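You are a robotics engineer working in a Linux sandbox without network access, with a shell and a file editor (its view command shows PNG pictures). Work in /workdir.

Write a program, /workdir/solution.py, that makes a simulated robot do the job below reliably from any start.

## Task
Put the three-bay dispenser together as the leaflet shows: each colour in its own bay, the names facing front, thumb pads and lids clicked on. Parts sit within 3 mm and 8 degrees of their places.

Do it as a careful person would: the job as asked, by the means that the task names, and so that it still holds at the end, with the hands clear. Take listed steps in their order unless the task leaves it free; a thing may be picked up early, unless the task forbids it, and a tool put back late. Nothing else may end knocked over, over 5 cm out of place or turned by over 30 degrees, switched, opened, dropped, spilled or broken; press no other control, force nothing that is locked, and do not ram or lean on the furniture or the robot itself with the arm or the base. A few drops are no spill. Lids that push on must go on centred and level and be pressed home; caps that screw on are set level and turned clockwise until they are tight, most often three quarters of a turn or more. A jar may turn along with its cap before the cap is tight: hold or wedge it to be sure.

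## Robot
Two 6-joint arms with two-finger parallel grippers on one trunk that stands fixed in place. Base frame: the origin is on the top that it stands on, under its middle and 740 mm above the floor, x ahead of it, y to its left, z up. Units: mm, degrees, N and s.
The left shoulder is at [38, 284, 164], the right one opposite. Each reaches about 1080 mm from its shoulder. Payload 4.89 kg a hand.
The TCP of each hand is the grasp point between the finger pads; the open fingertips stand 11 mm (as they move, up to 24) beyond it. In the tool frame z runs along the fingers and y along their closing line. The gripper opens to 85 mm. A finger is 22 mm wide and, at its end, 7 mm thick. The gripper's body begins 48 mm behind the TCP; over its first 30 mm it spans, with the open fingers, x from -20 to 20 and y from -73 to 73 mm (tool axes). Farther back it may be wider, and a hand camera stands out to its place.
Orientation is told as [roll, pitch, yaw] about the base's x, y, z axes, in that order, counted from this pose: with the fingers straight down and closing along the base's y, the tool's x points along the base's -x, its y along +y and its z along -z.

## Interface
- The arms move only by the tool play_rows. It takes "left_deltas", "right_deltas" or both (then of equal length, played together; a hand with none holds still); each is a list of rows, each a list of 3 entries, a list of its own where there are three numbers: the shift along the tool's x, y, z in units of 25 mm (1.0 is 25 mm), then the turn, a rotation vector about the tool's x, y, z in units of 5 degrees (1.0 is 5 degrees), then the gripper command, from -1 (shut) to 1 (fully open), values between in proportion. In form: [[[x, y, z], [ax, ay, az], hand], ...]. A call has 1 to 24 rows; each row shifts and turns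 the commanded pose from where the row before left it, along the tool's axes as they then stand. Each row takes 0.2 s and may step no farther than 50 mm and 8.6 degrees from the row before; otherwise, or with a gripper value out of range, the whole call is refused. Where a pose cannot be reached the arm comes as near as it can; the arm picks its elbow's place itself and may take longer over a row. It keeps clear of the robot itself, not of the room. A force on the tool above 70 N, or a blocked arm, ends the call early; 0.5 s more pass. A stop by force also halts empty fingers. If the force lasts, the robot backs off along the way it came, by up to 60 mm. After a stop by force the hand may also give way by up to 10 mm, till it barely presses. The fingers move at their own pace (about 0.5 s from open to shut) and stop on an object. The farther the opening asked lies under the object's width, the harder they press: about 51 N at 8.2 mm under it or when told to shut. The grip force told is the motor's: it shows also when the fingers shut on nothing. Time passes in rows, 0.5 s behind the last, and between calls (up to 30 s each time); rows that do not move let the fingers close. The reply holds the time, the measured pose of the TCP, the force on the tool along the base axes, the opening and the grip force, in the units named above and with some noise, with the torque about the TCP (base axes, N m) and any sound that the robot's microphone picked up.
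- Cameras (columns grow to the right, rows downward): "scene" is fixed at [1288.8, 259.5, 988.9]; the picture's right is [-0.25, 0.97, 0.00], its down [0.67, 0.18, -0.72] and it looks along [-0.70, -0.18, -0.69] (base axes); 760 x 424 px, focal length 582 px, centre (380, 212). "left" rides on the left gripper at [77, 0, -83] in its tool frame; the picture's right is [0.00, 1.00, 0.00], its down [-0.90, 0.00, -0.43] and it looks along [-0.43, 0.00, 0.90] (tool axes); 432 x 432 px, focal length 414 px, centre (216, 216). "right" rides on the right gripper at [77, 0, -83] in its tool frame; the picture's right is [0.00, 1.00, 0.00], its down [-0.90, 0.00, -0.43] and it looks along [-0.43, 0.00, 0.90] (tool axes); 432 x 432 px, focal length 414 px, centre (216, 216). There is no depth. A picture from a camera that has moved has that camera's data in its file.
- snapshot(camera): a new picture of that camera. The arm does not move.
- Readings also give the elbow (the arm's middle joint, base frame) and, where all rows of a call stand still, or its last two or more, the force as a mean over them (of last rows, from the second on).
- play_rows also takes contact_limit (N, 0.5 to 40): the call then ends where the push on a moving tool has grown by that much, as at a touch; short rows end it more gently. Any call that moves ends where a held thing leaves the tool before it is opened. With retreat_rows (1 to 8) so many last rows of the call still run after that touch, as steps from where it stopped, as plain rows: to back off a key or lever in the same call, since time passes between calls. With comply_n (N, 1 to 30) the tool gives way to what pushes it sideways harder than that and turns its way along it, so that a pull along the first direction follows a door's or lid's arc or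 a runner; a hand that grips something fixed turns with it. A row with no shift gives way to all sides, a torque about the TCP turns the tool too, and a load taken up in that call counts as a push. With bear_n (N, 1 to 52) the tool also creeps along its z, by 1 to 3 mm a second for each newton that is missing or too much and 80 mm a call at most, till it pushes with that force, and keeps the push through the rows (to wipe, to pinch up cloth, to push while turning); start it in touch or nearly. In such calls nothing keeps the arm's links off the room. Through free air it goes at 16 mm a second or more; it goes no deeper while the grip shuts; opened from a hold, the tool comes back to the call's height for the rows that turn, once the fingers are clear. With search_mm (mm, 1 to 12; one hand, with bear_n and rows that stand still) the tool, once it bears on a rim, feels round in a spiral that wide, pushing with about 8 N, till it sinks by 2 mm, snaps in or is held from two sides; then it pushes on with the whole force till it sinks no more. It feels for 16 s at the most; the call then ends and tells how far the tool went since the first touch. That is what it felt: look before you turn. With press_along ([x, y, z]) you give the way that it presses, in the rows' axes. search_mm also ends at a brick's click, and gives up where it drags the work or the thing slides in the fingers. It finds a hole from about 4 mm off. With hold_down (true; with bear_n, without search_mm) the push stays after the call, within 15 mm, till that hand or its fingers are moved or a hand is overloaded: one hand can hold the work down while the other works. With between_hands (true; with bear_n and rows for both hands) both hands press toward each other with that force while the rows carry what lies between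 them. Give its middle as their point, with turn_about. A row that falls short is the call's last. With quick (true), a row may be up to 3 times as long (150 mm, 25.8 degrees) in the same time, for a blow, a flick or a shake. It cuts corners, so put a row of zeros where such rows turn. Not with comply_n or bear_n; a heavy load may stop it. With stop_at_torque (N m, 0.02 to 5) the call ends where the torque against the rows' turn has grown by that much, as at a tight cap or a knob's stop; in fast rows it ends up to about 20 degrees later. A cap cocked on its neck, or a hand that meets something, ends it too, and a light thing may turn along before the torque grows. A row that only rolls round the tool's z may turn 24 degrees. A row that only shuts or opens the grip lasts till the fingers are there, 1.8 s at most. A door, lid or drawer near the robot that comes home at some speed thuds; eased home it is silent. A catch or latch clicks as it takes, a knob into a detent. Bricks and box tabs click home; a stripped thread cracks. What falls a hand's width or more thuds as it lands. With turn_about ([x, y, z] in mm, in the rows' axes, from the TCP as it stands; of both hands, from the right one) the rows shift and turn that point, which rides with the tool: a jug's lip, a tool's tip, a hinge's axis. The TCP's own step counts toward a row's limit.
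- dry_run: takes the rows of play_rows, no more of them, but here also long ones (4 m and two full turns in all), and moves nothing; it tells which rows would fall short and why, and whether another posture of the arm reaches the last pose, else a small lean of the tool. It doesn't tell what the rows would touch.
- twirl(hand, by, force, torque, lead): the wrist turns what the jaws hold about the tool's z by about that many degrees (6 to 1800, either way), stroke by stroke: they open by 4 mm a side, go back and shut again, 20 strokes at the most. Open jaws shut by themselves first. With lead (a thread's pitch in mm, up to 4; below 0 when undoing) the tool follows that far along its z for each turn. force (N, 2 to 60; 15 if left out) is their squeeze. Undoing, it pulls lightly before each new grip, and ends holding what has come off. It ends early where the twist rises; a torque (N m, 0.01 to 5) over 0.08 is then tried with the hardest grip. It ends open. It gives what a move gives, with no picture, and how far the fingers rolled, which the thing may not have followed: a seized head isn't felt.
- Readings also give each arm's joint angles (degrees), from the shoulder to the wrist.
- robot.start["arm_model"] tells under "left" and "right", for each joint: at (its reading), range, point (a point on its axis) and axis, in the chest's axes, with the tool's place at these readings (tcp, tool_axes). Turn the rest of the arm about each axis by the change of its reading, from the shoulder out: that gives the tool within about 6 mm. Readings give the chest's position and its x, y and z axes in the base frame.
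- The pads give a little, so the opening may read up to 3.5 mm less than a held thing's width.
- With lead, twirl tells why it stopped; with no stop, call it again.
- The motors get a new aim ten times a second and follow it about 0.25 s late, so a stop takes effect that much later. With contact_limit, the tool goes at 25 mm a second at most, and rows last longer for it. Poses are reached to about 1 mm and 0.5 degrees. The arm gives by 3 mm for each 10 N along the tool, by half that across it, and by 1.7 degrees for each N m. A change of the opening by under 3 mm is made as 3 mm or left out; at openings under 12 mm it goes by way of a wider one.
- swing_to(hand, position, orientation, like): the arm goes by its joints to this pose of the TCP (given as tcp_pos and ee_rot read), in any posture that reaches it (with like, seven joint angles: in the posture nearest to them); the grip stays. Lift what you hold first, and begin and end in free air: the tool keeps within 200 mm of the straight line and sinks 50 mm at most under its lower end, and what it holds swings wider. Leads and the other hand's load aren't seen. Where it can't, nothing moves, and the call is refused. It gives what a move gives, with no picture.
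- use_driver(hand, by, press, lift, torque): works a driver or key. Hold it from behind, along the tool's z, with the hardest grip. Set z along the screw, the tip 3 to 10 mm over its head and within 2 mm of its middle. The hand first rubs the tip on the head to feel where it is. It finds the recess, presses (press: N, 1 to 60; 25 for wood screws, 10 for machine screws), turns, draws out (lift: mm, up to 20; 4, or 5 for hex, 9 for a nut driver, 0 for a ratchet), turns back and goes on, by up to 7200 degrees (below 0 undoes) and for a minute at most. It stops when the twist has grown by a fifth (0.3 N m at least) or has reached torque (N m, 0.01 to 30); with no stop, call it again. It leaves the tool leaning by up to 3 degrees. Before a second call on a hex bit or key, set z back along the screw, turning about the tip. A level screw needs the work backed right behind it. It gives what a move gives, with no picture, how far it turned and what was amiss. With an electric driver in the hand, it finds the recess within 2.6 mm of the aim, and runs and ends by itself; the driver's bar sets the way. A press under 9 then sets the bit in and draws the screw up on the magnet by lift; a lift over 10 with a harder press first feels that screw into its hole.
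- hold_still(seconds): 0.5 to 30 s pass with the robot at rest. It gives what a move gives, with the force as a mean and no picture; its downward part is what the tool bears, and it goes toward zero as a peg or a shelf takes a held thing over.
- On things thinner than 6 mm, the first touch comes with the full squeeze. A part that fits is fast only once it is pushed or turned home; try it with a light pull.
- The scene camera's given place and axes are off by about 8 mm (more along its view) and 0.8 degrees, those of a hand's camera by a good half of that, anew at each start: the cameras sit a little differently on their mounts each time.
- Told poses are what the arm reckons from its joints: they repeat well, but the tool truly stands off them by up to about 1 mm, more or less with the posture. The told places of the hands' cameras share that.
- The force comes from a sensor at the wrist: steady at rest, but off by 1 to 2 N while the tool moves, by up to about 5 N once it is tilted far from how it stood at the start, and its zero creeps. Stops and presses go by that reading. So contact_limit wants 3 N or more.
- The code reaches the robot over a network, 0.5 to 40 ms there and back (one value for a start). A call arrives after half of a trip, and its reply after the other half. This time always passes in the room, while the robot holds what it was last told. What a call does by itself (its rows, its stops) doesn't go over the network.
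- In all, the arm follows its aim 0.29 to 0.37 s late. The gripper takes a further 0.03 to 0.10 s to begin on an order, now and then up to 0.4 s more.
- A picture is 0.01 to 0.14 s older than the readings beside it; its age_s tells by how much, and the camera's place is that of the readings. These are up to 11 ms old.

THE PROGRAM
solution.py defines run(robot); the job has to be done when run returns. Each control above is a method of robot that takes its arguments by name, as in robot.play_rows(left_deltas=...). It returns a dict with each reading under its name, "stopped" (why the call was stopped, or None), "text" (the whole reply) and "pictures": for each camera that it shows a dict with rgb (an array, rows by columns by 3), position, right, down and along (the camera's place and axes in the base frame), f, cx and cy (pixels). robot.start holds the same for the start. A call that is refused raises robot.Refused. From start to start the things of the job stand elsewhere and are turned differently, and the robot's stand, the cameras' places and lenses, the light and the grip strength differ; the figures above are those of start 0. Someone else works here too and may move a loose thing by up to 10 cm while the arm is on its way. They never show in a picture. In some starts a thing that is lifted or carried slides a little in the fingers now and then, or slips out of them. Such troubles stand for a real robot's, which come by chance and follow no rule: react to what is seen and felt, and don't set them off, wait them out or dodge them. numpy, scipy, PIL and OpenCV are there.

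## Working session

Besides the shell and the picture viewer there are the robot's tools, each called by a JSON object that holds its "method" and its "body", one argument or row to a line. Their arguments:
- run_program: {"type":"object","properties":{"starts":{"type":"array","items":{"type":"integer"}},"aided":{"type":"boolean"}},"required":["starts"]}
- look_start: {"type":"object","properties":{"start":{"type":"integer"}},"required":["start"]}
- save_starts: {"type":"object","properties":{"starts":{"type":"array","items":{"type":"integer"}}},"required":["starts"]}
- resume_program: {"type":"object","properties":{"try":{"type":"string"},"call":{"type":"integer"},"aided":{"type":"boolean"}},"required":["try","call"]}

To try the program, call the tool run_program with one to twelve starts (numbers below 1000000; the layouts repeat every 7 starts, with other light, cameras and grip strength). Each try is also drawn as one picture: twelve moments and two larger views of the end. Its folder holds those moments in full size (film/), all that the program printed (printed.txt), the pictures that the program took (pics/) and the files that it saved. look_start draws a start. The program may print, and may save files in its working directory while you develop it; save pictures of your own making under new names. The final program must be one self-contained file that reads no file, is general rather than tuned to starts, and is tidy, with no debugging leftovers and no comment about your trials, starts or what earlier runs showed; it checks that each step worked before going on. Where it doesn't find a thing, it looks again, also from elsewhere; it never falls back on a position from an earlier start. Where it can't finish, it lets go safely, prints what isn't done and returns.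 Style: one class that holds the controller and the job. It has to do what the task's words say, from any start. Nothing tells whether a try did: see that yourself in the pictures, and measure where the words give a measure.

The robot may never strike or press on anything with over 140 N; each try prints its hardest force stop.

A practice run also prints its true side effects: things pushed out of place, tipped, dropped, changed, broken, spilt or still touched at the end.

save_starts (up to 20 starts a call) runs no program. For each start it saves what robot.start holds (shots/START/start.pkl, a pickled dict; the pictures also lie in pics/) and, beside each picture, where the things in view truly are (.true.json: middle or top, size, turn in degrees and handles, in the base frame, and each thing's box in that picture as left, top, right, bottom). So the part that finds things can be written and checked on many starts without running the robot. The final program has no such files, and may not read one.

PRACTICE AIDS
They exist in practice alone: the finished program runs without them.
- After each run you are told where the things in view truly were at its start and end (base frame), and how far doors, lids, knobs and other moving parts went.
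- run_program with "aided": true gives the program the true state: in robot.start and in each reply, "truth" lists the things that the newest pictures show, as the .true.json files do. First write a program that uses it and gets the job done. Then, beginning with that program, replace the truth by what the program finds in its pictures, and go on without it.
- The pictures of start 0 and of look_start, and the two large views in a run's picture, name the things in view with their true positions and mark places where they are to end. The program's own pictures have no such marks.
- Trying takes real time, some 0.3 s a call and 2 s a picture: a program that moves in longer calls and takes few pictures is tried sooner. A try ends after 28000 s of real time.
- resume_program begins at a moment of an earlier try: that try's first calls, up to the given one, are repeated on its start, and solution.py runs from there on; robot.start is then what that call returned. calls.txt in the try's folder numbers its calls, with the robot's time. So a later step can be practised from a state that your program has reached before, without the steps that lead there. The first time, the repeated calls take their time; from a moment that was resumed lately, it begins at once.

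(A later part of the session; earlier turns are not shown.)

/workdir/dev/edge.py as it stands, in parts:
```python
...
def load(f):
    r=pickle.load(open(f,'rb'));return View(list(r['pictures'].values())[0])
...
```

{"method": "run_program", "body": {
  "starts": [0,1,2,3,4,5,6,7,8,9,10,11],
  "aided": true
}}

```text
start 0: the program ran to its end; ended at 23 s after 22 calls; force stops 0; side effects: none; picture: runs/009_start0/film.png
truly, at the start (base frame, mm): dispenser frame middle [324.0, 20.0, 56.0], turned 55.0 degrees; dispenser pump middle [76.0, -207.0, 37.0], turned 48.0 degrees; shampoo chamber middle [601.0, 297.0, 54.0], turned 45.0 degrees; dispenser pump middle [119.0, -159.0, 37.0], turned 48.0 degrees; rinse chamber middle [474.0, 170.0, 54.0], turned 45.0 degrees; dispenser pump middle [163.0, -111.0, 37.0], turned 48.0 degrees; gel chamber middle [537.0, 233.0, 54.0], turned 45.0 degrees; chamber lid middle [544.0, 99.0, 17.0], turned 45.0 degrees; yellow thumb pad middle [197.0, -230.0, 13.0], turned 48.0 degrees; chamber lid middle [608.0, 163.0, 17.0], turned 45.0 degrees; pink thumb pad middle [241.0, -181.0, 13.0], turned 48.0 degrees; chamber lid middle [672.0, 226.0, 17.0], turned 45.0 degrees; teal thumb pad middle [153.0, -278.0, 13.0], turned 48.0 degrees; dispenser tray middle [573.0, 198.0, 6.0], turned 45.0 degrees; dispenser leaflet middle [189.0, 244.0, 133.0], turned 56.0 degrees
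truly, at the end (base frame, mm): dispenser frame middle [324.0, 20.0, 56.0], turned 55.0 degrees; dispenser pump middle [76.0, -207.0, 37.0], turned 48.0 degrees; shampoo chamber middle [601.0, 297.0, 54.0], turned 45.0 degrees; dispenser pump middle [119.0, -159.0, 37.0], turned 48.0 degrees; rinse chamber middle [474.0, 170.0, 54.0], turned 45.0 degrees; dispenser pump middle [163.0, -111.0, 37.0], turned 48.0 degrees; gel chamber middle [537.0, 233.0, 54.0], turned 45.0 degrees; chamber lid middle [544.0, 99.0, 17.0], turned 45.0 degrees; yellow thumb pad middle [197.0, -230.0, 13.0], turned 48.0 degrees; chamber lid middle [608.0, 163.0, 17.0], turned 45.0 degrees; pink thumb pad middle [241.0, -181.0, 13.0], turned 48.0 degrees; chamber lid middle [672.0, 226.0, 17.0], turned 45.0 degrees; teal thumb pad middle [153.0, -278.0, 13.0], turned 48.0 degrees; dispenser fittings tray middle [160.0, -196.0, 16.0], turned 48.0 degrees; dispenser leaflet middle [189.0, 244.0, 133.0], turned 56.0 degrees
over0 [227.7, -193.1, 433.5] [ 228. -193.  433.] [31.2, -17.2, 0.0, 88.8, 52.3, 96.4, -17.7]
over1 [319.3, -54.2, 449.7] [319. -55. 450.] [38.1, -1.6, 0.0, 74.7, 65.5, 91.5, -11.8]
over2 [446.3, 134.9, 459.6] [446. 134. 460.] [43.8, 30.0, 0.0, 34.2, 63.5, 90.2, -6.3]
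chamber [519.4, 134.5, 255.1] [520. 135. 255.] [37.4, 26.2, 0.0, 73.2, 106.1, 83.5, -42.3]
lid [581.6, 90.2, 185.0] [582.  91. 186.] [31.8, 29.4, 0.0, 79.0, 116.1, 84.0, -37.8]
frame0 [381.6, -21.1, 271.9] [383. -21. 272.] [33.9, 1.4, 0.0, 99.3, 99.2, 85.7, -111.1]
frame1 [313.0, -22.4, 280.3] [313. -23. 280.] [42.1, -2.7, 0.0, 101.7, 96.0, 92.0, -32.9]
frame2 [280.2, 16.1, 279.9] [280.  16. 280.] [46.2, -1.0, 0.0, 100.2, 96.3, 87.9, 41.1]
pump [109.4, -173.6, 182.4] [ 109. -173.  182.] [47.2, -35.4, 0.0, 136.8, 96.0, 90.7, -7.9]

start 1: the program ran to its end; ended at 26 s after 22 calls; force stops 0; side effects: none; picture: runs/009_start1/film.png
truly, at the start (base frame, mm): dispenser frame middle [333.0, -14.0, 56.0], turned 36.0 degrees; dispenser pump middle [65.0, -211.0, 37.0], turned 51.0 degrees; shampoo chamber middle [601.0, 297.0, 54.0], turned 45.0 degrees; dispenser pump middle [106.0, -161.0, 37.0], turned 51.0 degrees; rinse chamber middle [474.0, 170.0, 54.0], turned 45.0 degrees; dispenser pump middle [147.0, -110.0, 37.0], turned 51.0 degrees; gel chamber middle [537.0, 233.0, 54.0], turned 45.0 degrees; chamber lid middle [544.0, 99.0, 17.0], turned 45.0 degrees; yellow thumb pad middle [188.0, -227.0, 13.0], turned 51.0 degrees; chamber lid middle [608.0, 163.0, 17.0], turned 45.0 degrees; pink thumb pad middle [229.0, -176.0, 13.0], turned 51.0 degrees; chamber lid middle [672.0, 226.0, 17.0], turned 45.0 degrees; teal thumb pad middle [146.0, -277.0, 13.0], turned 51.0 degrees; dispenser tray middle [573.0, 198.0, 6.0], turned 45.0 degrees; dispenser leaflet middle [207.0, 257.0, 133.0], turned 44.0 degrees
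truly, at the end (base frame, mm): dispenser frame middle [333.0, -14.0, 56.0], turned 36.0 degrees; dispenser pump middle [65.0, -211.0, 37.0], turned 51.0 degrees; shampoo chamber middle [601.0, 297.0, 54.0], turned 45.0 degrees; dispenser pump middle [106.0, -161.0, 37.0], turned 51.0 degrees; rinse chamber middle [474.0, 170.0, 54.0], turned 45.0 degrees; dispenser pump middle [147.0, -110.0, 37.0], turned 51.0 degrees; gel chamber middle [537.0, 233.0, 54.0], turned 45.0 degrees; chamber lid middle [544.0, 99.0, 17.0], turned 45.0 degrees; yellow thumb pad middle [188.0, -227.0, 13.0], turned 51.0 degrees; chamber lid middle [608.0, 163.0, 17.0], turned 45.0 degrees; pink thumb pad middle [229.0, -176.0, 13.0], turned 51.0 degrees; chamber lid middle [672.0, 226.0, 17.0], turned 45.0 degrees; teal thumb pad middle [146.0, -277.0, 13.0], turned 51.0 degrees; dispenser fittings tray middle [149.0, -195.0, 16.0], turned 51.0 degrees
over0 [228.2, -193.0, 433.9] [ 228. -193.  433.] [31.2, -17.1, 0.0, 88.7, 52.2, 96.4, -17.9]
over1 [318.9, -55.0, 449.5] [319. -55. 450.] [38.2, -1.9, 0.0, 75.1, 65.8, 91.7, -11.9]
over2 [445.1, 133.2, 460.0] [446. 134. 460.] [43.7, 29.4, 0.0, 35.1, 64.0, 90.0, -6.5]
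chamber [488.5, 146.5, 255.1] [489. 146. 255.] [40.8, 24.1, 0.0, 76.7, 109.7, 86.6, -19.7]
lid [559.6, 102.9, 185.6] [560. 103. 186.] [34.6, 28.3, 0.0, 81.0, 118.3, 87.0, -16.3]
frame0 [374.5, -73.0, 271.7] [375. -72. 272.] [28.7, -5.5, 0.0, 106.3, 100.3, 85.4, -97.4]
frame1 [308.0, -50.7, 280.6] [308. -51. 280.] [39.2, -6.5, 0.0, 105.1, 95.3, 91.1, -16.8]
frame2 [289.5, -3.8, 280.2] [290.  -3. 280.] [43.3, -3.4, 0.0, 102.6, 97.1, 87.3, 57.2]
pump [95.9, -176.2, 182.8] [  96. -175.  182.] [49.5, -36.6, 0.0, 137.2, 95.2, 90.7, -5.7]

start 2: the program ran to its end; ended at 26 s after 22 calls; force stops 0; side effects: none; picture: runs/009_start2/film.png
truly, at the start (base frame, mm): dispenser frame middle [337.0, 8.0, 56.0], turned 24.0 degrees; dispenser pump middle [57.0, -184.0, 37.0], turned 37.0 degrees; shampoo chamber middle [608.0, 287.0, 54.0], turned 46.0 degrees; dispenser pump middle [109.0, -145.0, 37.0], turned 37.0 degrees; rinse chamber middle [481.0, 159.0, 54.0], turned 46.0 degrees; dispenser pump middle [161.0, -106.0, 37.0], turned 37.0 degrees; gel chamber middle [544.0, 223.0, 54.0], turned 46.0 degrees; chamber lid middle [553.0, 89.0, 17.0], turned 46.0 degrees; yellow thumb pad middle [173.0, -229.0, 13.0], turned 37.0 degrees; chamber lid middle [616.0, 153.0, 17.0], turned 46.0 degrees; pink thumb pad middle [224.0, -190.0, 13.0], turned 37.0 degrees; chamber lid middle [679.0, 217.0, 17.0], turned 46.0 degrees; teal thumb pad middle [121.0, -268.0, 13.0], turned 37.0 degrees; dispenser leaflet middle [177.0, 245.0, 133.0], turned 38.0 degrees; dispenser tray middle [580.0, 188.0, 6.0], turned 46.0 degrees
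truly, at the end (base frame, mm): dispenser frame middle [337.0, 8.0, 56.0], turned 24.0 degrees; dispenser pump middle [57.0, -184.0, 37.0], turned 37.0 degrees; shampoo chamber middle [608.0, 287.0, 54.0], turned 46.0 degrees; dispenser pump middle [109.0, -145.0, 37.0], turned 37.0 degrees; rinse chamber middle [481.0, 159.0, 54.0], turned 46.0 degrees; dispenser pump middle [161.0, -106.0, 37.0], turned 37.0 degrees; gel chamber middle [544.0, 223.0, 54.0], turned 46.0 degrees; chamber lid middle [553.0, 89.0, 17.0], turned 46.0 degrees; yellow thumb pad middle [173.0, -229.0, 13.0], turned 37.0 degrees; chamber lid middle [616.0, 153.0, 17.0], turned 46.0 degrees; pink thumb pad middle [224.0, -190.0, 13.0], turned 37.0 degrees; chamber lid middle [679.0, 217.0, 17.0], turned 46.0 degrees; teal thumb pad middle [121.0, -268.0, 13.0], turned 37.0 degrees; dispenser fittings tray middle [142.0, -189.0, 16.0], turned 37.0 degrees; dispenser leaflet middle [177.0, 245.0, 133.0], turned 38.0 degrees
over0 [228.4, -192.4, 433.5] [ 228. -193.  433.] [31.2, -17.1, 0.0, 88.8, 52.3, 96.3, -17.8]
over1 [318.3, -55.4, 449.6] [319. -55. 450.] [38.0, -2.1, 0.0, 75.2, 65.9, 91.4, -12.0]
over2 [445.6, 134.4, 460.8] [446. 134. 460.] [43.7, 29.7, 0.0, 34.6, 63.8, 90.0, -6.3]
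chamber [479.0, 147.5, 256.0] [479. 148. 255.] [42.3, 23.4, 0.0, 77.7, 110.6, 89.0, -6.5]
lid [557.0, 104.2, 185.7] [556. 105. 186.] [35.7, 28.2, 0.0, 81.3, 119.1, 89.6, -3.1]
frame0 [366.1, -57.8, 272.3] [366. -57. 272.] [31.0, -5.1, 0.0, 106.1, 101.5, 85.5, -83.2]
frame1 [305.2, -23.3, 280.6] [305. -23. 280.] [41.7, -3.4, 0.0, 102.1, 95.2, 90.2, -2.2]
frame2 [297.3, 27.6, 280.5] [297.  27. 280.] [45.1, 0.4, 0.0, 99.1, 98.4, 86.8, 71.1]
pump [99.9, -159.4, 181.8] [  99. -159.  182.] [51.1, -33.1, 0.0, 136.1, 97.9, 90.4, -4.0]

start 3: the program ran to its end; ended at 23 s after 22 calls; force stops 0; side effects: none; picture: runs/009_start3/film.png
truly, at the start (base frame, mm): dispenser frame middle [371.0, 73.0, 56.0], turned 49.0 degrees; dispenser pump middle [107.0, -164.0, 37.0], turned 56.0 degrees; shampoo chamber middle [591.0, 382.0, 54.0], turned 44.0 degrees; dispenser pump middle [144.0, -111.0, 37.0], turned 56.0 degrees; rinse chamber middle [461.0, 258.0, 54.0], turned 44.0 degrees; dispenser pump middle [180.0, -57.0, 37.0], turned 56.0 degrees; gel chamber middle [526.0, 320.0, 54.0], turned 44.0 degrees; chamber lid middle [531.0, 186.0, 17.0], turned 44.0 degrees; yellow thumb pad middle [231.0, -170.0, 13.0], turned 56.0 degrees; chamber lid middle [596.0, 248.0, 17.0], turned 44.0 degrees; pink thumb pad middle [267.0, -116.0, 13.0], turned 56.0 degrees; chamber lid middle [661.0, 310.0, 17.0], turned 44.0 degrees; teal thumb pad middle [194.0, -223.0, 13.0], turned 56.0 degrees; dispenser tray middle [561.0, 284.0, 6.0], turned 44.0 degrees; dispenser leaflet middle [201.0, 248.0, 133.0], turned 56.0 degrees
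truly, at the end (base frame, mm): dispenser frame middle [371.0, 73.0, 56.0], turned 49.0 degrees; dispenser pump middle [107.0, -164.0, 37.0], turned 56.0 degrees; shampoo chamber middle [591.0, 382.0, 54.0], turned 44.0 degrees; dispenser pump middle [144.0, -111.0, 37.0], turned 56.0 degrees; rinse chamber middle [461.0, 258.0, 54.0], turned 44.0 degrees; dispenser pump middle [180.0, -57.0, 37.0], turned 56.0 degrees; gel chamber middle [526.0, 320.0, 54.0], turned 44.0 degrees; chamber lid middle [531.0, 186.0, 17.0], turned 44.0 degrees; yellow thumb pad middle [231.0, -170.0, 13.0], turned 56.0 degrees; chamber lid middle [596.0, 248.0, 17.0], turned 44.0 degrees; pink thumb pad middle [267.0, -116.0, 13.0], turned 56.0 degrees; chamber lid middle [661.0, 310.0, 17.0], turned 44.0 degrees; teal thumb pad middle [194.0, -223.0, 13.0], turned 56.0 degrees; dispenser fittings tray middle [189.0, -141.0, 16.0], turned 56.0 degrees; dispenser leaflet middle [201.0, 248.0, 133.0], turned 56.0 degrees
over0 [227.1, -193.4, 433.5] [ 228. -193.  433.] [31.3, -17.2, 0.0, 88.8, 52.2, 96.4, -17.4]
over1 [319.1, -53.8, 449.3] [319. -55. 450.] [38.2, -1.8, 0.0, 75.0, 65.8, 91.4, -11.7]
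over2 [445.8, 134.4, 459.3] [446. 134. 460.] [43.7, 29.7, 0.0, 34.7, 63.9, 90.0, -6.1]
chamber [498.8, 223.5, 255.0] [499. 224. 255.] [44.3, 34.3, 0.0, 61.0, 103.5, 85.2, -29.2]
lid [562.2, 178.3, 184.7] [562. 179. 186.] [38.8, 36.3, 0.0, 68.3, 113.3, 85.8, -24.7]
frame0 [424.6, 25.7, 272.4] [425.  26. 272.] [35.2, 9.9, 0.0, 90.0, 98.9, 85.3, -103.6]
frame1 [354.9, 32.0, 280.1] [355.  32. 280.] [43.3, 6.8, 0.0, 91.9, 95.5, 91.7, -25.6]
frame2 [326.8, 73.8, 279.7] [327.  74. 280.] [46.7, 8.9, 0.0, 89.6, 95.8, 87.6, 47.8]
pump [134.2, -125.0, 182.5] [ 134. -125.  182.] [50.2, -24.7, 0.0, 132.2, 102.3, 90.5, -4.7]

start 4: the program ran to its end; ended at 23 s after 22 calls; force stops 0; side effects: none; picture: runs/009_start4/film.png
truly, at the start (base frame, mm): dispenser frame middle [311.0, 72.0, 56.0], turned 44.0 degrees; dispenser pump middle [65.0, -128.0, 37.0], turned 45.0 degrees; shampoo chamber middle [616.0, 356.0, 54.0], turned 45.0 degrees; dispenser pump middle [111.0, -82.0, 37.0], turned 45.0 degrees; rinse chamber middle [489.0, 227.0, 54.0], turned 45.0 degrees; dispenser pump middle [157.0, -37.0, 37.0], turned 45.0 degrees; gel chamber middle [552.0, 291.0, 54.0], turned 45.0 degrees; chamber lid middle [560.0, 157.0, 17.0], turned 45.0 degrees; yellow thumb pad middle [185.0, -157.0, 13.0], turned 45.0 degrees; chamber lid middle [624.0, 221.0, 17.0], turned 45.0 degrees; pink thumb pad middle [231.0, -111.0, 13.0], turned 45.0 degrees; chamber lid middle [687.0, 285.0, 17.0], turned 45.0 degrees; teal thumb pad middle [138.0, -203.0, 13.0], turned 45.0 degrees; dispenser leaflet middle [240.0, 300.0, 133.0], turned 56.0 degrees; dispenser tray middle [588.0, 256.0, 6.0], turned 45.0 degrees
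truly, at the end (base frame, mm): dispenser frame middle [311.0, 72.0, 56.0], turned 44.0 degrees; dispenser pump middle [65.0, -128.0, 37.0], turned 45.0 degrees; shampoo chamber middle [616.0, 356.0, 54.0], turned 45.0 degrees; dispenser pump middle [111.0, -82.0, 37.0], turned 45.0 degrees; rinse chamber middle [489.0, 227.0, 54.0], turned 45.0 degrees; dispenser pump middle [157.0, -37.0, 37.0], turned 45.0 degrees; gel chamber middle [552.0, 291.0, 54.0], turned 45.0 degrees; chamber lid middle [560.0, 157.0, 17.0], turned 45.0 degrees; yellow thumb pad middle [185.0, -157.0, 13.0], turned 45.0 degrees; chamber lid middle [624.0, 221.0, 17.0], turned 45.0 degrees; pink thumb pad middle [231.0, -111.0, 13.0], turned 45.0 degrees; chamber lid middle [687.0, 285.0, 17.0], turned 45.0 degrees; teal thumb pad middle [138.0, -203.0, 13.0], turned 45.0 degrees; dispenser fittings tray middle [149.0, -121.0, 16.0], turned 45.0 degrees; dispenser leaflet middle [240.0, 300.0, 133.0], turned 56.0 degrees
over0 [227.6, -193.4, 433.7] [ 228. -193.  433.] [31.4, -17.3, 0.0, 88.9, 52.5, 96.6, -17.3]
over1 [319.2, -53.8, 449.6] [319. -55. 450.] [38.3, -1.7, 0.0, 74.8, 65.7, 91.7, -11.6]
over2 [446.1, 134.4, 460.1] [446. 134. 460.] [43.7, 30.0, 0.0, 34.2, 63.5, 90.1, -6.2]
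chamber [516.5, 197.4, 254.8] [516. 198. 255.] [42.2, 32.6, 0.0, 63.6, 104.6, 85.9, -26.4]
lid [584.6, 154.9, 185.6] [585. 155. 186.] [36.6, 35.7, 0.0, 69.1, 113.9, 86.5, -22.2]
frame0 [361.1, 20.0, 272.3] [361.  21. 272.] [39.0, 3.6, 0.0, 97.3, 100.6, 85.6, -94.8]
frame1 [292.4, 32.5, 280.6] [292.  32. 280.] [48.2, 2.5, 0.0, 96.4, 95.7, 91.3, -15.7]
frame2 [267.6, 76.9, 280.3] [267.  77. 280.] [51.6, 5.4, 0.0, 93.7, 97.0, 87.2, 57.6]
pump [101.9, -95.8, 182.0] [101. -96. 182.] [58.0, -20.6, 0.0, 129.9, 103.9, 89.5, 3.0]

start 5: the program ran to its end; ended at 25 s after 22 calls; force stops 0; side effects: none; picture: runs/009_start5/film.png
truly, at the start (base frame, mm): dispenser frame middle [350.0, 49.0, 56.0], turned 57.0 degrees; dispenser pump middle [70.0, -138.0, 37.0], turned 45.0 degrees; shampoo chamber middle [601.0, 368.0, 54.0], turned 45.0 degrees; dispenser pump middle [116.0, -92.0, 37.0], turned 45.0 degrees; rinse chamber middle [474.0, 240.0, 54.0], turned 45.0 degrees; dispenser pump middle [162.0, -46.0, 37.0], turned 45.0 degrees; gel chamber middle [537.0, 304.0, 54.0], turned 45.0 degrees; chamber lid middle [544.0, 170.0, 17.0], turned 45.0 degrees; yellow thumb pad middle [190.0, -166.0, 13.0], turned 45.0 degrees; chamber lid middle [608.0, 233.0, 17.0], turned 45.0 degrees; pink thumb pad middle [236.0, -120.0, 13.0], turned 45.0 degrees; chamber lid middle [672.0, 297.0, 17.0], turned 45.0 degrees; teal thumb pad middle [144.0, -212.0, 13.0], turned 45.0 degrees; dispenser leaflet middle [146.0, 238.0, 133.0], turned 53.0 degrees; dispenser tray middle [573.0, 269.0, 6.0], turned 45.0 degrees
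truly, at the end (base frame, mm): dispenser frame middle [350.0, 49.0, 56.0], turned 57.0 degrees; dispenser pump middle [70.0, -138.0, 37.0], turned 45.0 degrees; shampoo chamber middle [601.0, 368.0, 54.0], turned 45.0 degrees; dispenser pump middle [116.0, -92.0, 37.0], turned 45.0 degrees; rinse chamber middle [474.0, 240.0, 54.0], turned 45.0 degrees; dispenser pump middle [162.0, -46.0, 37.0], turned 45.0 degrees; gel chamber middle [537.0, 304.0, 54.0], turned 45.0 degrees; chamber lid middle [544.0, 170.0, 17.0], turned 45.0 degrees; yellow thumb pad middle [190.0, -166.0, 13.0], turned 45.0 degrees; chamber lid middle [608.0, 233.0, 17.0], turned 45.0 degrees; pink thumb pad middle [236.0, -120.0, 13.0], turned 45.0 degrees; chamber lid middle [672.0, 297.0, 17.0], turned 45.0 degrees; teal thumb pad middle [144.0, -212.0, 13.0], turned 45.0 degrees; dispenser fittings tray middle [155.0, -131.0, 16.0], turned 45.0 degrees; dispenser leaflet middle [146.0, 238.0, 133.0], turned 53.0 degrees
over0 [227.9, -193.1, 433.2] [ 228. -193.  433.] [31.2, -17.3, 0.0, 89.0, 52.5, 96.4, -17.8]
over1 [319.0, -55.7, 450.2] [319. -55. 450.] [38.0, -2.0, 0.0, 75.0, 65.6, 91.4, -12.2]
over2 [445.8, 133.3, 460.5] [446. 134. 460.] [43.7, 29.6, 0.0, 34.7, 63.8, 90.1, -6.6]
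chamber [522.4, 203.9, 255.6] [523. 205. 255.] [41.5, 34.2, 0.0, 60.8, 102.4, 83.7, -40.3]
lid [584.6, 159.2, 185.2] [584. 160. 186.] [36.1, 36.6, 0.0, 67.4, 111.7, 84.2, -35.8]
frame0 [409.8, 8.3, 271.4] [410.  10. 272.] [34.8, 7.2, 0.0, 93.1, 98.7, 85.7, -112.3]
frame1 [340.3, 4.5, 280.3] [340.   6. 280.] [42.3, 2.5, 0.0, 96.5, 96.0, 92.0, -34.7]
frame2 [306.1, 43.0, 280.5] [306.  44. 280.] [46.3, 4.0, 0.0, 95.0, 96.1, 88.0, 39.2]
pump [106.9, -106.6, 182.3] [ 106. -106.  182.] [56.4, -22.5, 0.0, 131.0, 103.4, 89.9, 1.2]

start 6: the program ran to its end; ended at 24 s after 22 calls; force stops 0; side effects: none; picture: runs/009_start6/film.png
truly, at the start (base frame, mm): dispenser frame middle [343.0, -14.0, 56.0], turned 45.0 degrees; dispenser pump middle [62.0, -175.0, 37.0], turned 37.0 degrees; shampoo chamber middle [601.0, 297.0, 54.0], turned 45.0 degrees; dispenser pump middle [114.0, -136.0, 37.0], turned 37.0 degrees; rinse chamber middle [474.0, 170.0, 54.0], turned 45.0 degrees; dispenser pump middle [166.0, -96.0, 37.0], turned 37.0 degrees; gel chamber middle [537.0, 233.0, 54.0], turned 45.0 degrees; chamber lid middle [544.0, 99.0, 17.0], turned 45.0 degrees; yellow thumb pad middle [177.0, -219.0, 13.0], turned 37.0 degrees; chamber lid middle [608.0, 163.0, 17.0], turned 45.0 degrees; pink thumb pad middle [229.0, -180.0, 13.0], turned 37.0 degrees; chamber lid middle [672.0, 226.0, 17.0], turned 45.0 degrees; teal thumb pad middle [125.0, -258.0, 13.0], turned 37.0 degrees; dispenser tray middle [573.0, 198.0, 6.0], turned 45.0 degrees; dispenser leaflet middle [181.0, 237.0, 133.0], turned 51.0 degrees
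truly, at the end (base frame, mm): dispenser frame middle [343.0, -14.0, 56.0], turned 45.0 degrees; dispenser pump middle [62.0, -175.0, 37.0], turned 37.0 degrees; shampoo chamber middle [601.0, 297.0, 54.0], turned 45.0 degrees; dispenser pump middle [114.0, -136.0, 37.0], turned 37.0 degrees; rinse chamber middle [474.0, 170.0, 54.0], turned 45.0 degrees; dispenser pump middle [166.0, -96.0, 37.0], turned 37.0 degrees; gel chamber middle [537.0, 233.0, 54.0], turned 45.0 degrees; chamber lid middle [544.0, 99.0, 17.0], turned 45.0 degrees; yellow thumb pad middle [177.0, -219.0, 13.0], turned 37.0 degrees; chamber lid middle [608.0, 163.0, 17.0], turned 45.0 degrees; pink thumb pad middle [229.0, -180.0, 13.0], turned 37.0 degrees; chamber lid middle [672.0, 226.0, 17.0], turned 45.0 degrees; teal thumb pad middle [125.0, -258.0, 13.0], turned 37.0 degrees; dispenser fittings tray middle [147.0, -179.0, 16.0], turned 37.0 degrees; dispenser leaflet middle [181.0, 237.0, 133.0], turned 51.0 degrees
over0 [226.8, -193.3, 433.1] [ 228. -193.  433.] [31.4, -17.3, 0.0, 89.0, 52.3, 96.6, -17.6]
over1 [319.0, -54.0, 449.4] [319. -55. 450.] [38.2, -1.8, 0.0, 75.0, 65.8, 91.6, -11.9]
over2 [445.4, 133.8, 460.1] [446. 134. 460.] [43.8, 29.8, 0.0, 34.5, 63.6, 90.2, -6.5]
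chamber [502.7, 139.4, 255.9] [503. 139. 255.] [39.1, 24.6, 0.0, 75.7, 108.6, 85.2, -30.4]
lid [569.9, 96.5, 185.3] [570.  97. 186.] [33.2, 28.7, 0.0, 80.3, 117.5, 85.6, -26.7]
frame0 [393.1, -64.7, 272.1] [394. -65. 272.] [28.6, -2.2, 0.0, 102.9, 99.2, 85.6, -106.3]
frame1 [324.6, -54.1, 280.2] [324. -54. 280.] [37.8, -5.5, 0.0, 104.3, 95.8, 91.7, -27.2]
frame2 [299.1, -9.9, 279.9] [299. -10. 280.] [42.1, -3.2, 0.0, 102.3, 96.5, 87.6, 47.0]
pump [105.0, -150.5, 182.6] [ 104. -150.  182.] [51.5, -30.8, 0.0, 135.0, 98.7, 90.3, -3.8]

start 7: the program ran to its end; ended at 25 s after 22 calls; force stops 0; side effects: none; picture: runs/009_start7/film.png
truly, at the start (base frame, mm): dispenser frame middle [324.0, 20.0, 56.0], turned 55.0 degrees; dispenser pump middle [76.0, -207.0, 37.0], turned 48.0 degrees; shampoo chamber middle [601.0, 297.0, 54.0], turned 45.0 degrees; dispenser pump middle [119.0, -159.0, 37.0], turned 48.0 degrees; rinse chamber middle [474.0, 170.0, 54.0], turned 45.0 degrees; dispenser pump middle [163.0, -111.0, 37.0], turned 48.0 degrees; gel chamber middle [537.0, 233.0, 54.0], turned 45.0 degrees; chamber lid middle [544.0, 99.0, 17.0], turned 45.0 degrees; yellow thumb pad middle [197.0, -230.0, 13.0], turned 48.0 degrees; chamber lid middle [608.0, 163.0, 17.0], turned 45.0 degrees; pink thumb pad middle [241.0, -181.0, 13.0], turned 48.0 degrees; chamber lid middle [672.0, 226.0, 17.0], turned 45.0 degrees; teal thumb pad middle [153.0, -278.0, 13.0], turned 48.0 degrees; dispenser tray middle [573.0, 198.0, 6.0], turned 45.0 degrees; dispenser leaflet middle [189.0, 244.0, 133.0], turned 56.0 degrees
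truly, at the end (base frame, mm): dispenser frame middle [324.0, 20.0, 56.0], turned 55.0 degrees; dispenser pump middle [76.0, -207.0, 37.0], turned 48.0 degrees; shampoo chamber middle [601.0, 297.0, 54.0], turned 45.0 degrees; dispenser pump middle [119.0, -159.0, 37.0], turned 48.0 degrees; rinse chamber middle [474.0, 170.0, 54.0], turned 45.0 degrees; dispenser pump middle [163.0, -111.0, 37.0], turned 48.0 degrees; gel chamber middle [537.0, 233.0, 54.0], turned 45.0 degrees; chamber lid middle [544.0, 99.0, 17.0], turned 45.0 degrees; yellow thumb pad middle [197.0, -230.0, 13.0], turned 48.0 degrees; chamber lid middle [608.0, 163.0, 17.0], turned 45.0 degrees; pink thumb pad middle [241.0, -181.0, 13.0], turned 48.0 degrees; chamber lid middle [672.0, 226.0, 17.0], turned 45.0 degrees; teal thumb pad middle [153.0, -278.0, 13.0], turned 48.0 degrees; dispenser fittings tray middle [160.0, -196.0, 16.0], turned 48.0 degrees; dispenser leaflet middle [189.0, 244.0, 133.0], turned 56.0 degrees
over0 [228.2, -192.2, 433.3] [ 228. -193.  433.] [31.3, -17.1, 0.0, 88.8, 52.4, 96.4, -17.5]
over1 [318.5, -55.0, 449.6] [319. -55. 450.] [38.1, -2.2, 0.0, 75.4, 66.2, 91.4, -11.8]
over2 [446.2, 133.7, 460.2] [446. 134. 460.] [43.7, 29.9, 0.0, 34.3, 63.4, 90.0, -6.2]
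chamber [519.3, 135.4, 256.0] [520. 135. 255.] [37.5, 26.0, 0.0, 73.4, 106.7, 83.7, -41.8]
lid [581.9, 90.8, 185.7] [582.  91. 186.] [31.8, 29.6, 0.0, 78.6, 115.7, 84.0, -38.0]
frame0 [382.3, -21.3, 272.0] [383. -21. 272.] [33.8, 1.5, 0.0, 99.2, 99.1, 85.7, -111.1]
frame1 [312.3, -22.3, 280.6] [313. -23. 280.] [42.1, -3.0, 0.0, 102.1, 96.5, 91.9, -33.0]
frame2 [280.1, 16.9, 280.0] [280.  16. 280.] [46.1, -1.1, 0.0, 100.3, 96.5, 87.7, 41.2]
pump [109.3, -172.5, 182.3] [ 109. -173.  182.] [47.4, -35.5, 0.0, 136.9, 96.3, 90.6, -7.6]

start 8: the program ran to its end; ended at 24 s after 22 calls; force stops 0; side effects: none; picture: runs/009_start8/film.png
truly, at the start (base frame, mm): dispenser frame middle [333.0, -14.0, 56.0], turned 36.0 degrees; dispenser pump middle [65.0, -211.0, 37.0], turned 51.0 degrees; shampoo chamber middle [601.0, 297.0, 54.0], turned 45.0 degrees; dispenser pump middle [106.0, -161.0, 37.0], turned 51.0 degrees; rinse chamber middle [474.0, 170.0, 54.0], turned 45.0 degrees; dispenser pump middle [147.0, -110.0, 37.0], turned 51.0 degrees; gel chamber middle [537.0, 233.0, 54.0], turned 45.0 degrees; chamber lid middle [544.0, 99.0, 17.0], turned 45.0 degrees; yellow thumb pad middle [188.0, -227.0, 13.0], turned 51.0 degrees; chamber lid middle [608.0, 163.0, 17.0], turned 45.0 degrees; pink thumb pad middle [229.0, -176.0, 13.0], turned 51.0 degrees; chamber lid middle [672.0, 226.0, 17.0], turned 45.0 degrees; teal thumb pad middle [146.0, -277.0, 13.0], turned 51.0 degrees; dispenser tray middle [573.0, 198.0, 6.0], turned 45.0 degrees; dispenser leaflet middle [207.0, 257.0, 133.0], turned 44.0 degrees
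truly, at the end (base frame, mm): dispenser frame middle [333.0, -14.0, 56.0], turned 36.0 degrees; dispenser pump middle [65.0, -211.0, 37.0], turned 51.0 degrees; shampoo chamber middle [601.0, 297.0, 54.0], turned 45.0 degrees; dispenser pump middle [106.0, -161.0, 37.0], turned 51.0 degrees; rinse chamber middle [474.0, 170.0, 54.0], turned 45.0 degrees; dispenser pump middle [147.0, -110.0, 37.0], turned 51.0 degrees; gel chamber middle [537.0, 233.0, 54.0], turned 45.0 degrees; chamber lid middle [544.0, 99.0, 17.0], turned 45.0 degrees; yellow thumb pad middle [188.0, -227.0, 13.0], turned 51.0 degrees; chamber lid middle [608.0, 163.0, 17.0], turned 45.0 degrees; pink thumb pad middle [229.0, -176.0, 13.0], turned 51.0 degrees; chamber lid middle [672.0, 226.0, 17.0], turned 45.0 degrees; teal thumb pad middle [146.0, -277.0, 13.0], turned 51.0 degrees; dispenser fittings tray middle [149.0, -195.0, 16.0], turned 51.0 degrees
over0 [226.7, -193.7, 433.8] [ 228. -193.  433.] [31.3, -17.5, 0.0, 89.0, 52.4, 96.5, -17.6]
over1 [319.0, -53.9, 449.9] [319. -55. 450.] [38.2, -1.8, 0.0, 74.9, 65.6, 91.5, -12.1]
over2 [445.4, 134.3, 460.5] [446. 134. 460.] [43.8, 29.9, 0.0, 34.3, 63.5, 90.1, -6.3]
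chamber [487.6, 145.2, 255.9] [489. 146. 255.] [40.9, 23.9, 0.0, 76.8, 109.6, 86.9, -19.9]
lid [558.7, 103.2, 186.0] [560. 103. 186.] [34.7, 28.3, 0.0, 80.9, 118.2, 87.2, -16.1]
frame0 [374.5, -72.9, 272.3] [375. -72. 272.] [28.8, -5.4, 0.0, 106.0, 100.0, 85.6, -97.3]
frame1 [308.1, -51.3, 280.8] [308. -51. 280.] [39.1, -6.5, 0.0, 105.1, 95.2, 91.1, -16.9]
frame2 [289.6, -3.9, 280.3] [290.  -3. 280.] [43.3, -3.4, 0.0, 102.6, 97.0, 87.4, 57.1]
pump [96.2, -175.7, 183.1] [  96. -175.  182.] [49.4, -36.5, 0.0, 137.1, 95.1, 90.6, -6.0]

start 9: the program ran to its end; ended at 25 s after 22 calls; force stops 0; side effects: none; picture: runs/009_start9/film.png
truly, at the start (base frame, mm): dispenser frame middle [337.0, 8.0, 56.0], turned 24.0 degrees; dispenser pump middle [57.0, -184.0, 37.0], turned 37.0 degrees; shampoo chamber middle [608.0, 287.0, 54.0], turned 46.0 degrees; dispenser pump middle [109.0, -145.0, 37.0], turned 37.0 degrees; rinse chamber middle [481.0, 159.0, 54.0], turned 46.0 degrees; dispenser pump middle [161.0, -106.0, 37.0], turned 37.0 degrees; gel chamber middle [544.0, 223.0, 54.0], turned 46.0 degrees; chamber lid middle [553.0, 89.0, 17.0], turned 46.0 degrees; yellow thumb pad middle [173.0, -229.0, 13.0], turned 37.0 degrees; chamber lid middle [616.0, 153.0, 17.0], turned 46.0 degrees; pink thumb pad middle [224.0, -190.0, 13.0], turned 37.0 degrees; chamber lid middle [679.0, 217.0, 17.0], turned 46.0 degrees; teal thumb pad middle [121.0, -268.0, 13.0], turned 37.0 degrees; dispenser leaflet middle [177.0, 245.0, 133.0], turned 38.0 degrees; dispenser tray middle [580.0, 188.0, 6.0], turned 46.0 degrees
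truly, at the end (base frame, mm): dispenser frame middle [337.0, 8.0, 56.0], turned 24.0 degrees; dispenser pump middle [57.0, -184.0, 37.0], turned 37.0 degrees; shampoo chamber middle [608.0, 287.0, 54.0], turned 46.0 degrees; dispenser pump middle [109.0, -145.0, 37.0], turned 37.0 degrees; rinse chamber middle [481.0, 159.0, 54.0], turned 46.0 degrees; dispenser pump middle [161.0, -106.0, 37.0], turned 37.0 degrees; gel chamber middle [544.0, 223.0, 54.0], turned 46.0 degrees; chamber lid middle [553.0, 89.0, 17.0], turned 46.0 degrees; yellow thumb pad middle [173.0, -229.0, 13.0], turned 37.0 degrees; chamber lid middle [616.0, 153.0, 17.0], turned 46.0 degrees; pink thumb pad middle [224.0, -190.0, 13.0], turned 37.0 degrees; chamber lid middle [679.0, 217.0, 17.0], turned 46.0 degrees; teal thumb pad middle [121.0, -268.0, 13.0], turned 37.0 degrees; dispenser fittings tray middle [142.0, -189.0, 16.0], turned 37.0 degrees; dispenser leaflet middle [177.0, 245.0, 133.0], turned 38.0 degrees
over0 [226.6, -193.4, 433.8] [ 228. -193.  433.] [31.4, -17.2, 0.0, 88.8, 52.1, 96.5, -17.5]
over1 [318.4, -54.2, 449.4] [319. -55. 450.] [38.2, -1.9, 0.0, 75.1, 65.8, 91.5, -11.8]
over2 [445.6, 134.5, 460.1] [446. 134. 460.] [43.8, 29.8, 0.0, 34.4, 63.7, 90.1, -6.3]
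chamber [478.2, 147.9, 255.8] [479. 148. 255.] [42.3, 23.4, 0.0, 77.8, 110.6, 88.9, -6.7]
lid [556.8, 104.3, 185.9] [556. 105. 186.] [35.7, 28.2, 0.0, 81.2, 118.9, 89.4, -3.5]
frame0 [365.8, -57.8, 272.2] [366. -57. 272.] [31.0, -5.3, 0.0, 106.3, 101.8, 85.5, -83.0]
frame1 [304.6, -23.1, 280.4] [305. -23. 280.] [41.8, -3.4, 0.0, 102.2, 95.3, 90.2, -2.2]
frame2 [297.0, 26.8, 280.7] [297.  27. 280.] [45.1, 0.3, 0.0, 99.1, 98.2, 86.7, 71.2]
pump [99.3, -159.1, 182.5] [  99. -159.  182.] [51.3, -32.7, 0.0, 135.8, 97.5, 90.4, -3.7]

start 10: the program ran to its end; ended at 23 s after 22 calls; force stops 0; side effects: none; picture: runs/009_start10/film.png
truly, at the start (base frame, mm): dispenser frame middle [371.0, 73.0, 56.0], turned 49.0 degrees; dispenser pump middle [107.0, -164.0, 37.0], turned 56.0 degrees; shampoo chamber middle [591.0, 382.0, 54.0], turned 44.0 degrees; dispenser pump middle [144.0, -111.0, 37.0], turned 56.0 degrees; rinse chamber middle [461.0, 258.0, 54.0], turned 44.0 degrees; dispenser pump middle [180.0, -57.0, 37.0], turned 56.0 degrees; gel chamber middle [526.0, 320.0, 54.0], turned 44.0 degrees; chamber lid middle [531.0, 186.0, 17.0], turned 44.0 degrees; yellow thumb pad middle [231.0, -170.0, 13.0], turned 56.0 degrees; chamber lid middle [596.0, 248.0, 17.0], turned 44.0 degrees; pink thumb pad middle [267.0, -116.0, 13.0], turned 56.0 degrees; chamber lid middle [661.0, 310.0, 17.0], turned 44.0 degrees; teal thumb pad middle [194.0, -223.0, 13.0], turned 56.0 degrees; dispenser tray middle [561.0, 284.0, 6.0], turned 44.0 degrees; dispenser leaflet middle [201.0, 248.0, 133.0], turned 56.0 degrees
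truly, at the end (base frame, mm): dispenser frame middle [371.0, 73.0, 56.0], turned 49.0 degrees; dispenser pump middle [107.0, -164.0, 37.0], turned 56.0 degrees; shampoo chamber middle [591.0, 382.0, 54.0], turned 44.0 degrees; dispenser pump middle [144.0, -111.0, 37.0], turned 56.0 degrees; rinse chamber middle [461.0, 258.0, 54.0], turned 44.0 degrees; dispenser pump middle [180.0, -57.0, 37.0], turned 56.0 degrees; gel chamber middle [526.0, 320.0, 54.0], turned 44.0 degrees; chamber lid middle [531.0, 186.0, 17.0], turned 44.0 degrees; yellow thumb pad middle [231.0, -170.0, 13.0], turned 56.0 degrees; chamber lid middle [596.0, 248.0, 17.0], turned 44.0 degrees; pink thumb pad middle [267.0, -116.0, 13.0], turned 56.0 degrees; chamber lid middle [661.0, 310.0, 17.0], turned 44.0 degrees; teal thumb pad middle [194.0, -223.0, 13.0], turned 56.0 degrees; dispenser fittings tray middle [189.0, -141.0, 16.0], turned 56.0 degrees; dispenser leaflet middle [201.0, 248.0, 133.0], turned 56.0 degrees
over0 [227.1, -193.4, 433.5] [ 228. -193.  433.] [31.4, -17.3, 0.0, 88.9, 52.3, 96.5, -17.7]
over1 [318.7, -53.9, 449.2] [319. -55. 450.] [38.3, -1.9, 0.0, 75.2, 66.0, 91.7, -11.8]
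over2 [445.1, 134.3, 460.4] [446. 134. 460.] [43.8, 29.7, 0.0, 34.6, 63.8, 90.2, -6.4]
chamber [498.0, 224.0, 254.9] [499. 224. 255.] [44.4, 34.3, 0.0, 61.0, 103.6, 85.4, -29.3]
lid [562.6, 178.8, 185.4] [562. 179. 186.] [38.8, 36.3, 0.0, 68.0, 113.0, 85.8, -25.2]
frame0 [424.5, 25.3, 271.8] [425.  26. 272.] [35.3, 9.9, 0.0, 90.0, 98.9, 85.5, -103.9]
frame1 [354.9, 31.5, 280.5] [355.  32. 280.] [43.3, 6.7, 0.0, 92.0, 95.6, 91.9, -25.8]
frame2 [326.8, 73.9, 280.3] [327.  74. 280.] [46.7, 8.8, 0.0, 89.7, 96.1, 87.5, 47.6]
pump [134.7, -125.2, 182.2] [ 134. -125.  182.] [50.0, -24.7, 0.0, 132.2, 102.4, 90.4, -4.9]

start 11: the program ran to its end; ended at 24 s after 22 calls; force stops 0; side effects: none; picture: runs/009_start11/film.png
truly, at the start (base frame, mm): dispenser frame middle [311.0, 72.0, 56.0], turned 44.0 degrees; dispenser pump middle [65.0, -128.0, 37.0], turned 45.0 degrees; shampoo chamber middle [616.0, 356.0, 54.0], turned 45.0 degrees; dispenser pump middle [111.0, -82.0, 37.0], turned 45.0 degrees; rinse chamber middle [489.0, 227.0, 54.0], turned 45.0 degrees; dispenser pump middle [157.0, -37.0, 37.0], turned 45.0 degrees; gel chamber middle [552.0, 291.0, 54.0], turned 45.0 degrees; chamber lid middle [560.0, 157.0, 17.0], turned 45.0 degrees; yellow thumb pad middle [185.0, -157.0, 13.0], turned 45.0 degrees; chamber lid middle [624.0, 221.0, 17.0], turned 45.0 degrees; pink thumb pad middle [231.0, -111.0, 13.0], turned 45.0 degrees; chamber lid middle [687.0, 285.0, 17.0], turned 45.0 degrees; teal thumb pad middle [138.0, -203.0, 13.0], turned 45.0 degrees; dispenser tray middle [588.0, 256.0, 6.0], turned 45.0 degrees; dispenser leaflet middle [240.0, 300.0, 133.0], turned 56.0 degrees
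truly, at the end (base frame, mm): dispenser frame middle [311.0, 72.0, 56.0], turned 44.0 degrees; dispenser pump middle [65.0, -128.0, 37.0], turned 45.0 degrees; shampoo chamber middle [616.0, 356.0, 54.0], turned 45.0 degrees; dispenser pump middle [111.0, -82.0, 37.0], turned 45.0 degrees; rinse chamber middle [489.0, 227.0, 54.0], turned 45.0 degrees; dispenser pump middle [157.0, -37.0, 37.0], turned 45.0 degrees; gel chamber middle [552.0, 291.0, 54.0], turned 45.0 degrees; chamber lid middle [560.0, 157.0, 17.0], turned 45.0 degrees; yellow thumb pad middle [185.0, -157.0, 13.0], turned 45.0 degrees; chamber lid middle [624.0, 221.0, 17.0], turned 45.0 degrees; pink thumb pad middle [231.0, -111.0, 13.0], turned 45.0 degrees; chamber lid middle [687.0, 285.0, 17.0], turned 45.0 degrees; teal thumb pad middle [138.0, -203.0, 13.0], turned 45.0 degrees; dispenser fittings tray middle [149.0, -121.0, 16.0], turned 45.0 degrees; dispenser leaflet middle [240.0, 300.0, 133.0], turned 56.0 degrees
over0 [227.9, -193.1, 433.5] [ 228. -193.  433.] [31.4, -17.3, 0.0, 88.9, 52.5, 96.5, -17.6]
over1 [318.6, -53.5, 449.8] [319. -55. 450.] [38.4, -1.7, 0.0, 74.9, 65.7, 91.7, -11.6]
over2 [446.0, 134.2, 460.2] [446. 134. 460.] [43.8, 30.0, 0.0, 34.2, 63.5, 90.3, -6.3]
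chamber [516.4, 197.6, 254.6] [516. 198. 255.] [42.1, 32.5, 0.0, 63.8, 104.8, 85.6, -26.6]
lid [584.9, 155.2, 185.3] [585. 155. 186.] [36.5, 35.9, 0.0, 68.7, 113.4, 86.1, -22.3]
frame0 [361.4, 20.6, 271.9] [361.  21. 272.] [38.9, 3.9, 0.0, 97.0, 100.3, 85.4, -95.1]
frame1 [291.9, 32.2, 280.4] [292.  32. 280.] [48.0, 2.4, 0.0, 96.5, 95.7, 90.9, -15.8]
frame2 [267.8, 76.9, 280.6] [267.  77. 280.] [51.5, 5.3, 0.0, 93.8, 97.2, 87.0, 57.5]
pump [102.0, -95.4, 182.6] [101. -96. 182.] [58.3, -20.4, 0.0, 129.7, 103.8, 89.7, 3.4]
```

```bash
ls /workdir/runs
```

```text
002_start2
003_start0
004_start0
004_start4
005_start0
006_start0
007_start3
008_start3
009_start0
009_start1
009_start10
009_start11
009_start2
009_start3
009_start4
009_start5
009_start6
009_start7
009_start8
009_start9
```

```bash
cd /workdir && cat > dev/m2.py <<'EOF'
import pickle,sys,numpy as np,cv2
tags=sys.argv[1].split(','); starts=[int(s) for s in sys.argv[2].split(',')]; cols=int(sys.argv[3]); sc=float(sys.argv[4])
ims=[]
for s in starts:
    T,out=pickle.load(open(f'/workdir/runs/009_start{s}/data.pkl','rb'))
    for t in tags: ims.append(cv2.resize(np.asarray([o for o in out if o[0]==t][0][1]['rgb']),None,fx=sc,fy=sc,interpolation=cv2.INTER_AREA))
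while len(ims)%cols: ims.append(ims[0]*0)
cv2.imwrite('/tmp/m.png',np.vstack([np.hstack(ims[i:i+cols]) for i in range(0,len(ims),cols)])[...,::-1])
EOF
python3 dev/m2.py over0,over1,over2 0,1,2,3,4,5,6,7,8,9,10,11 6 0.7
```

```text
(no output)
```

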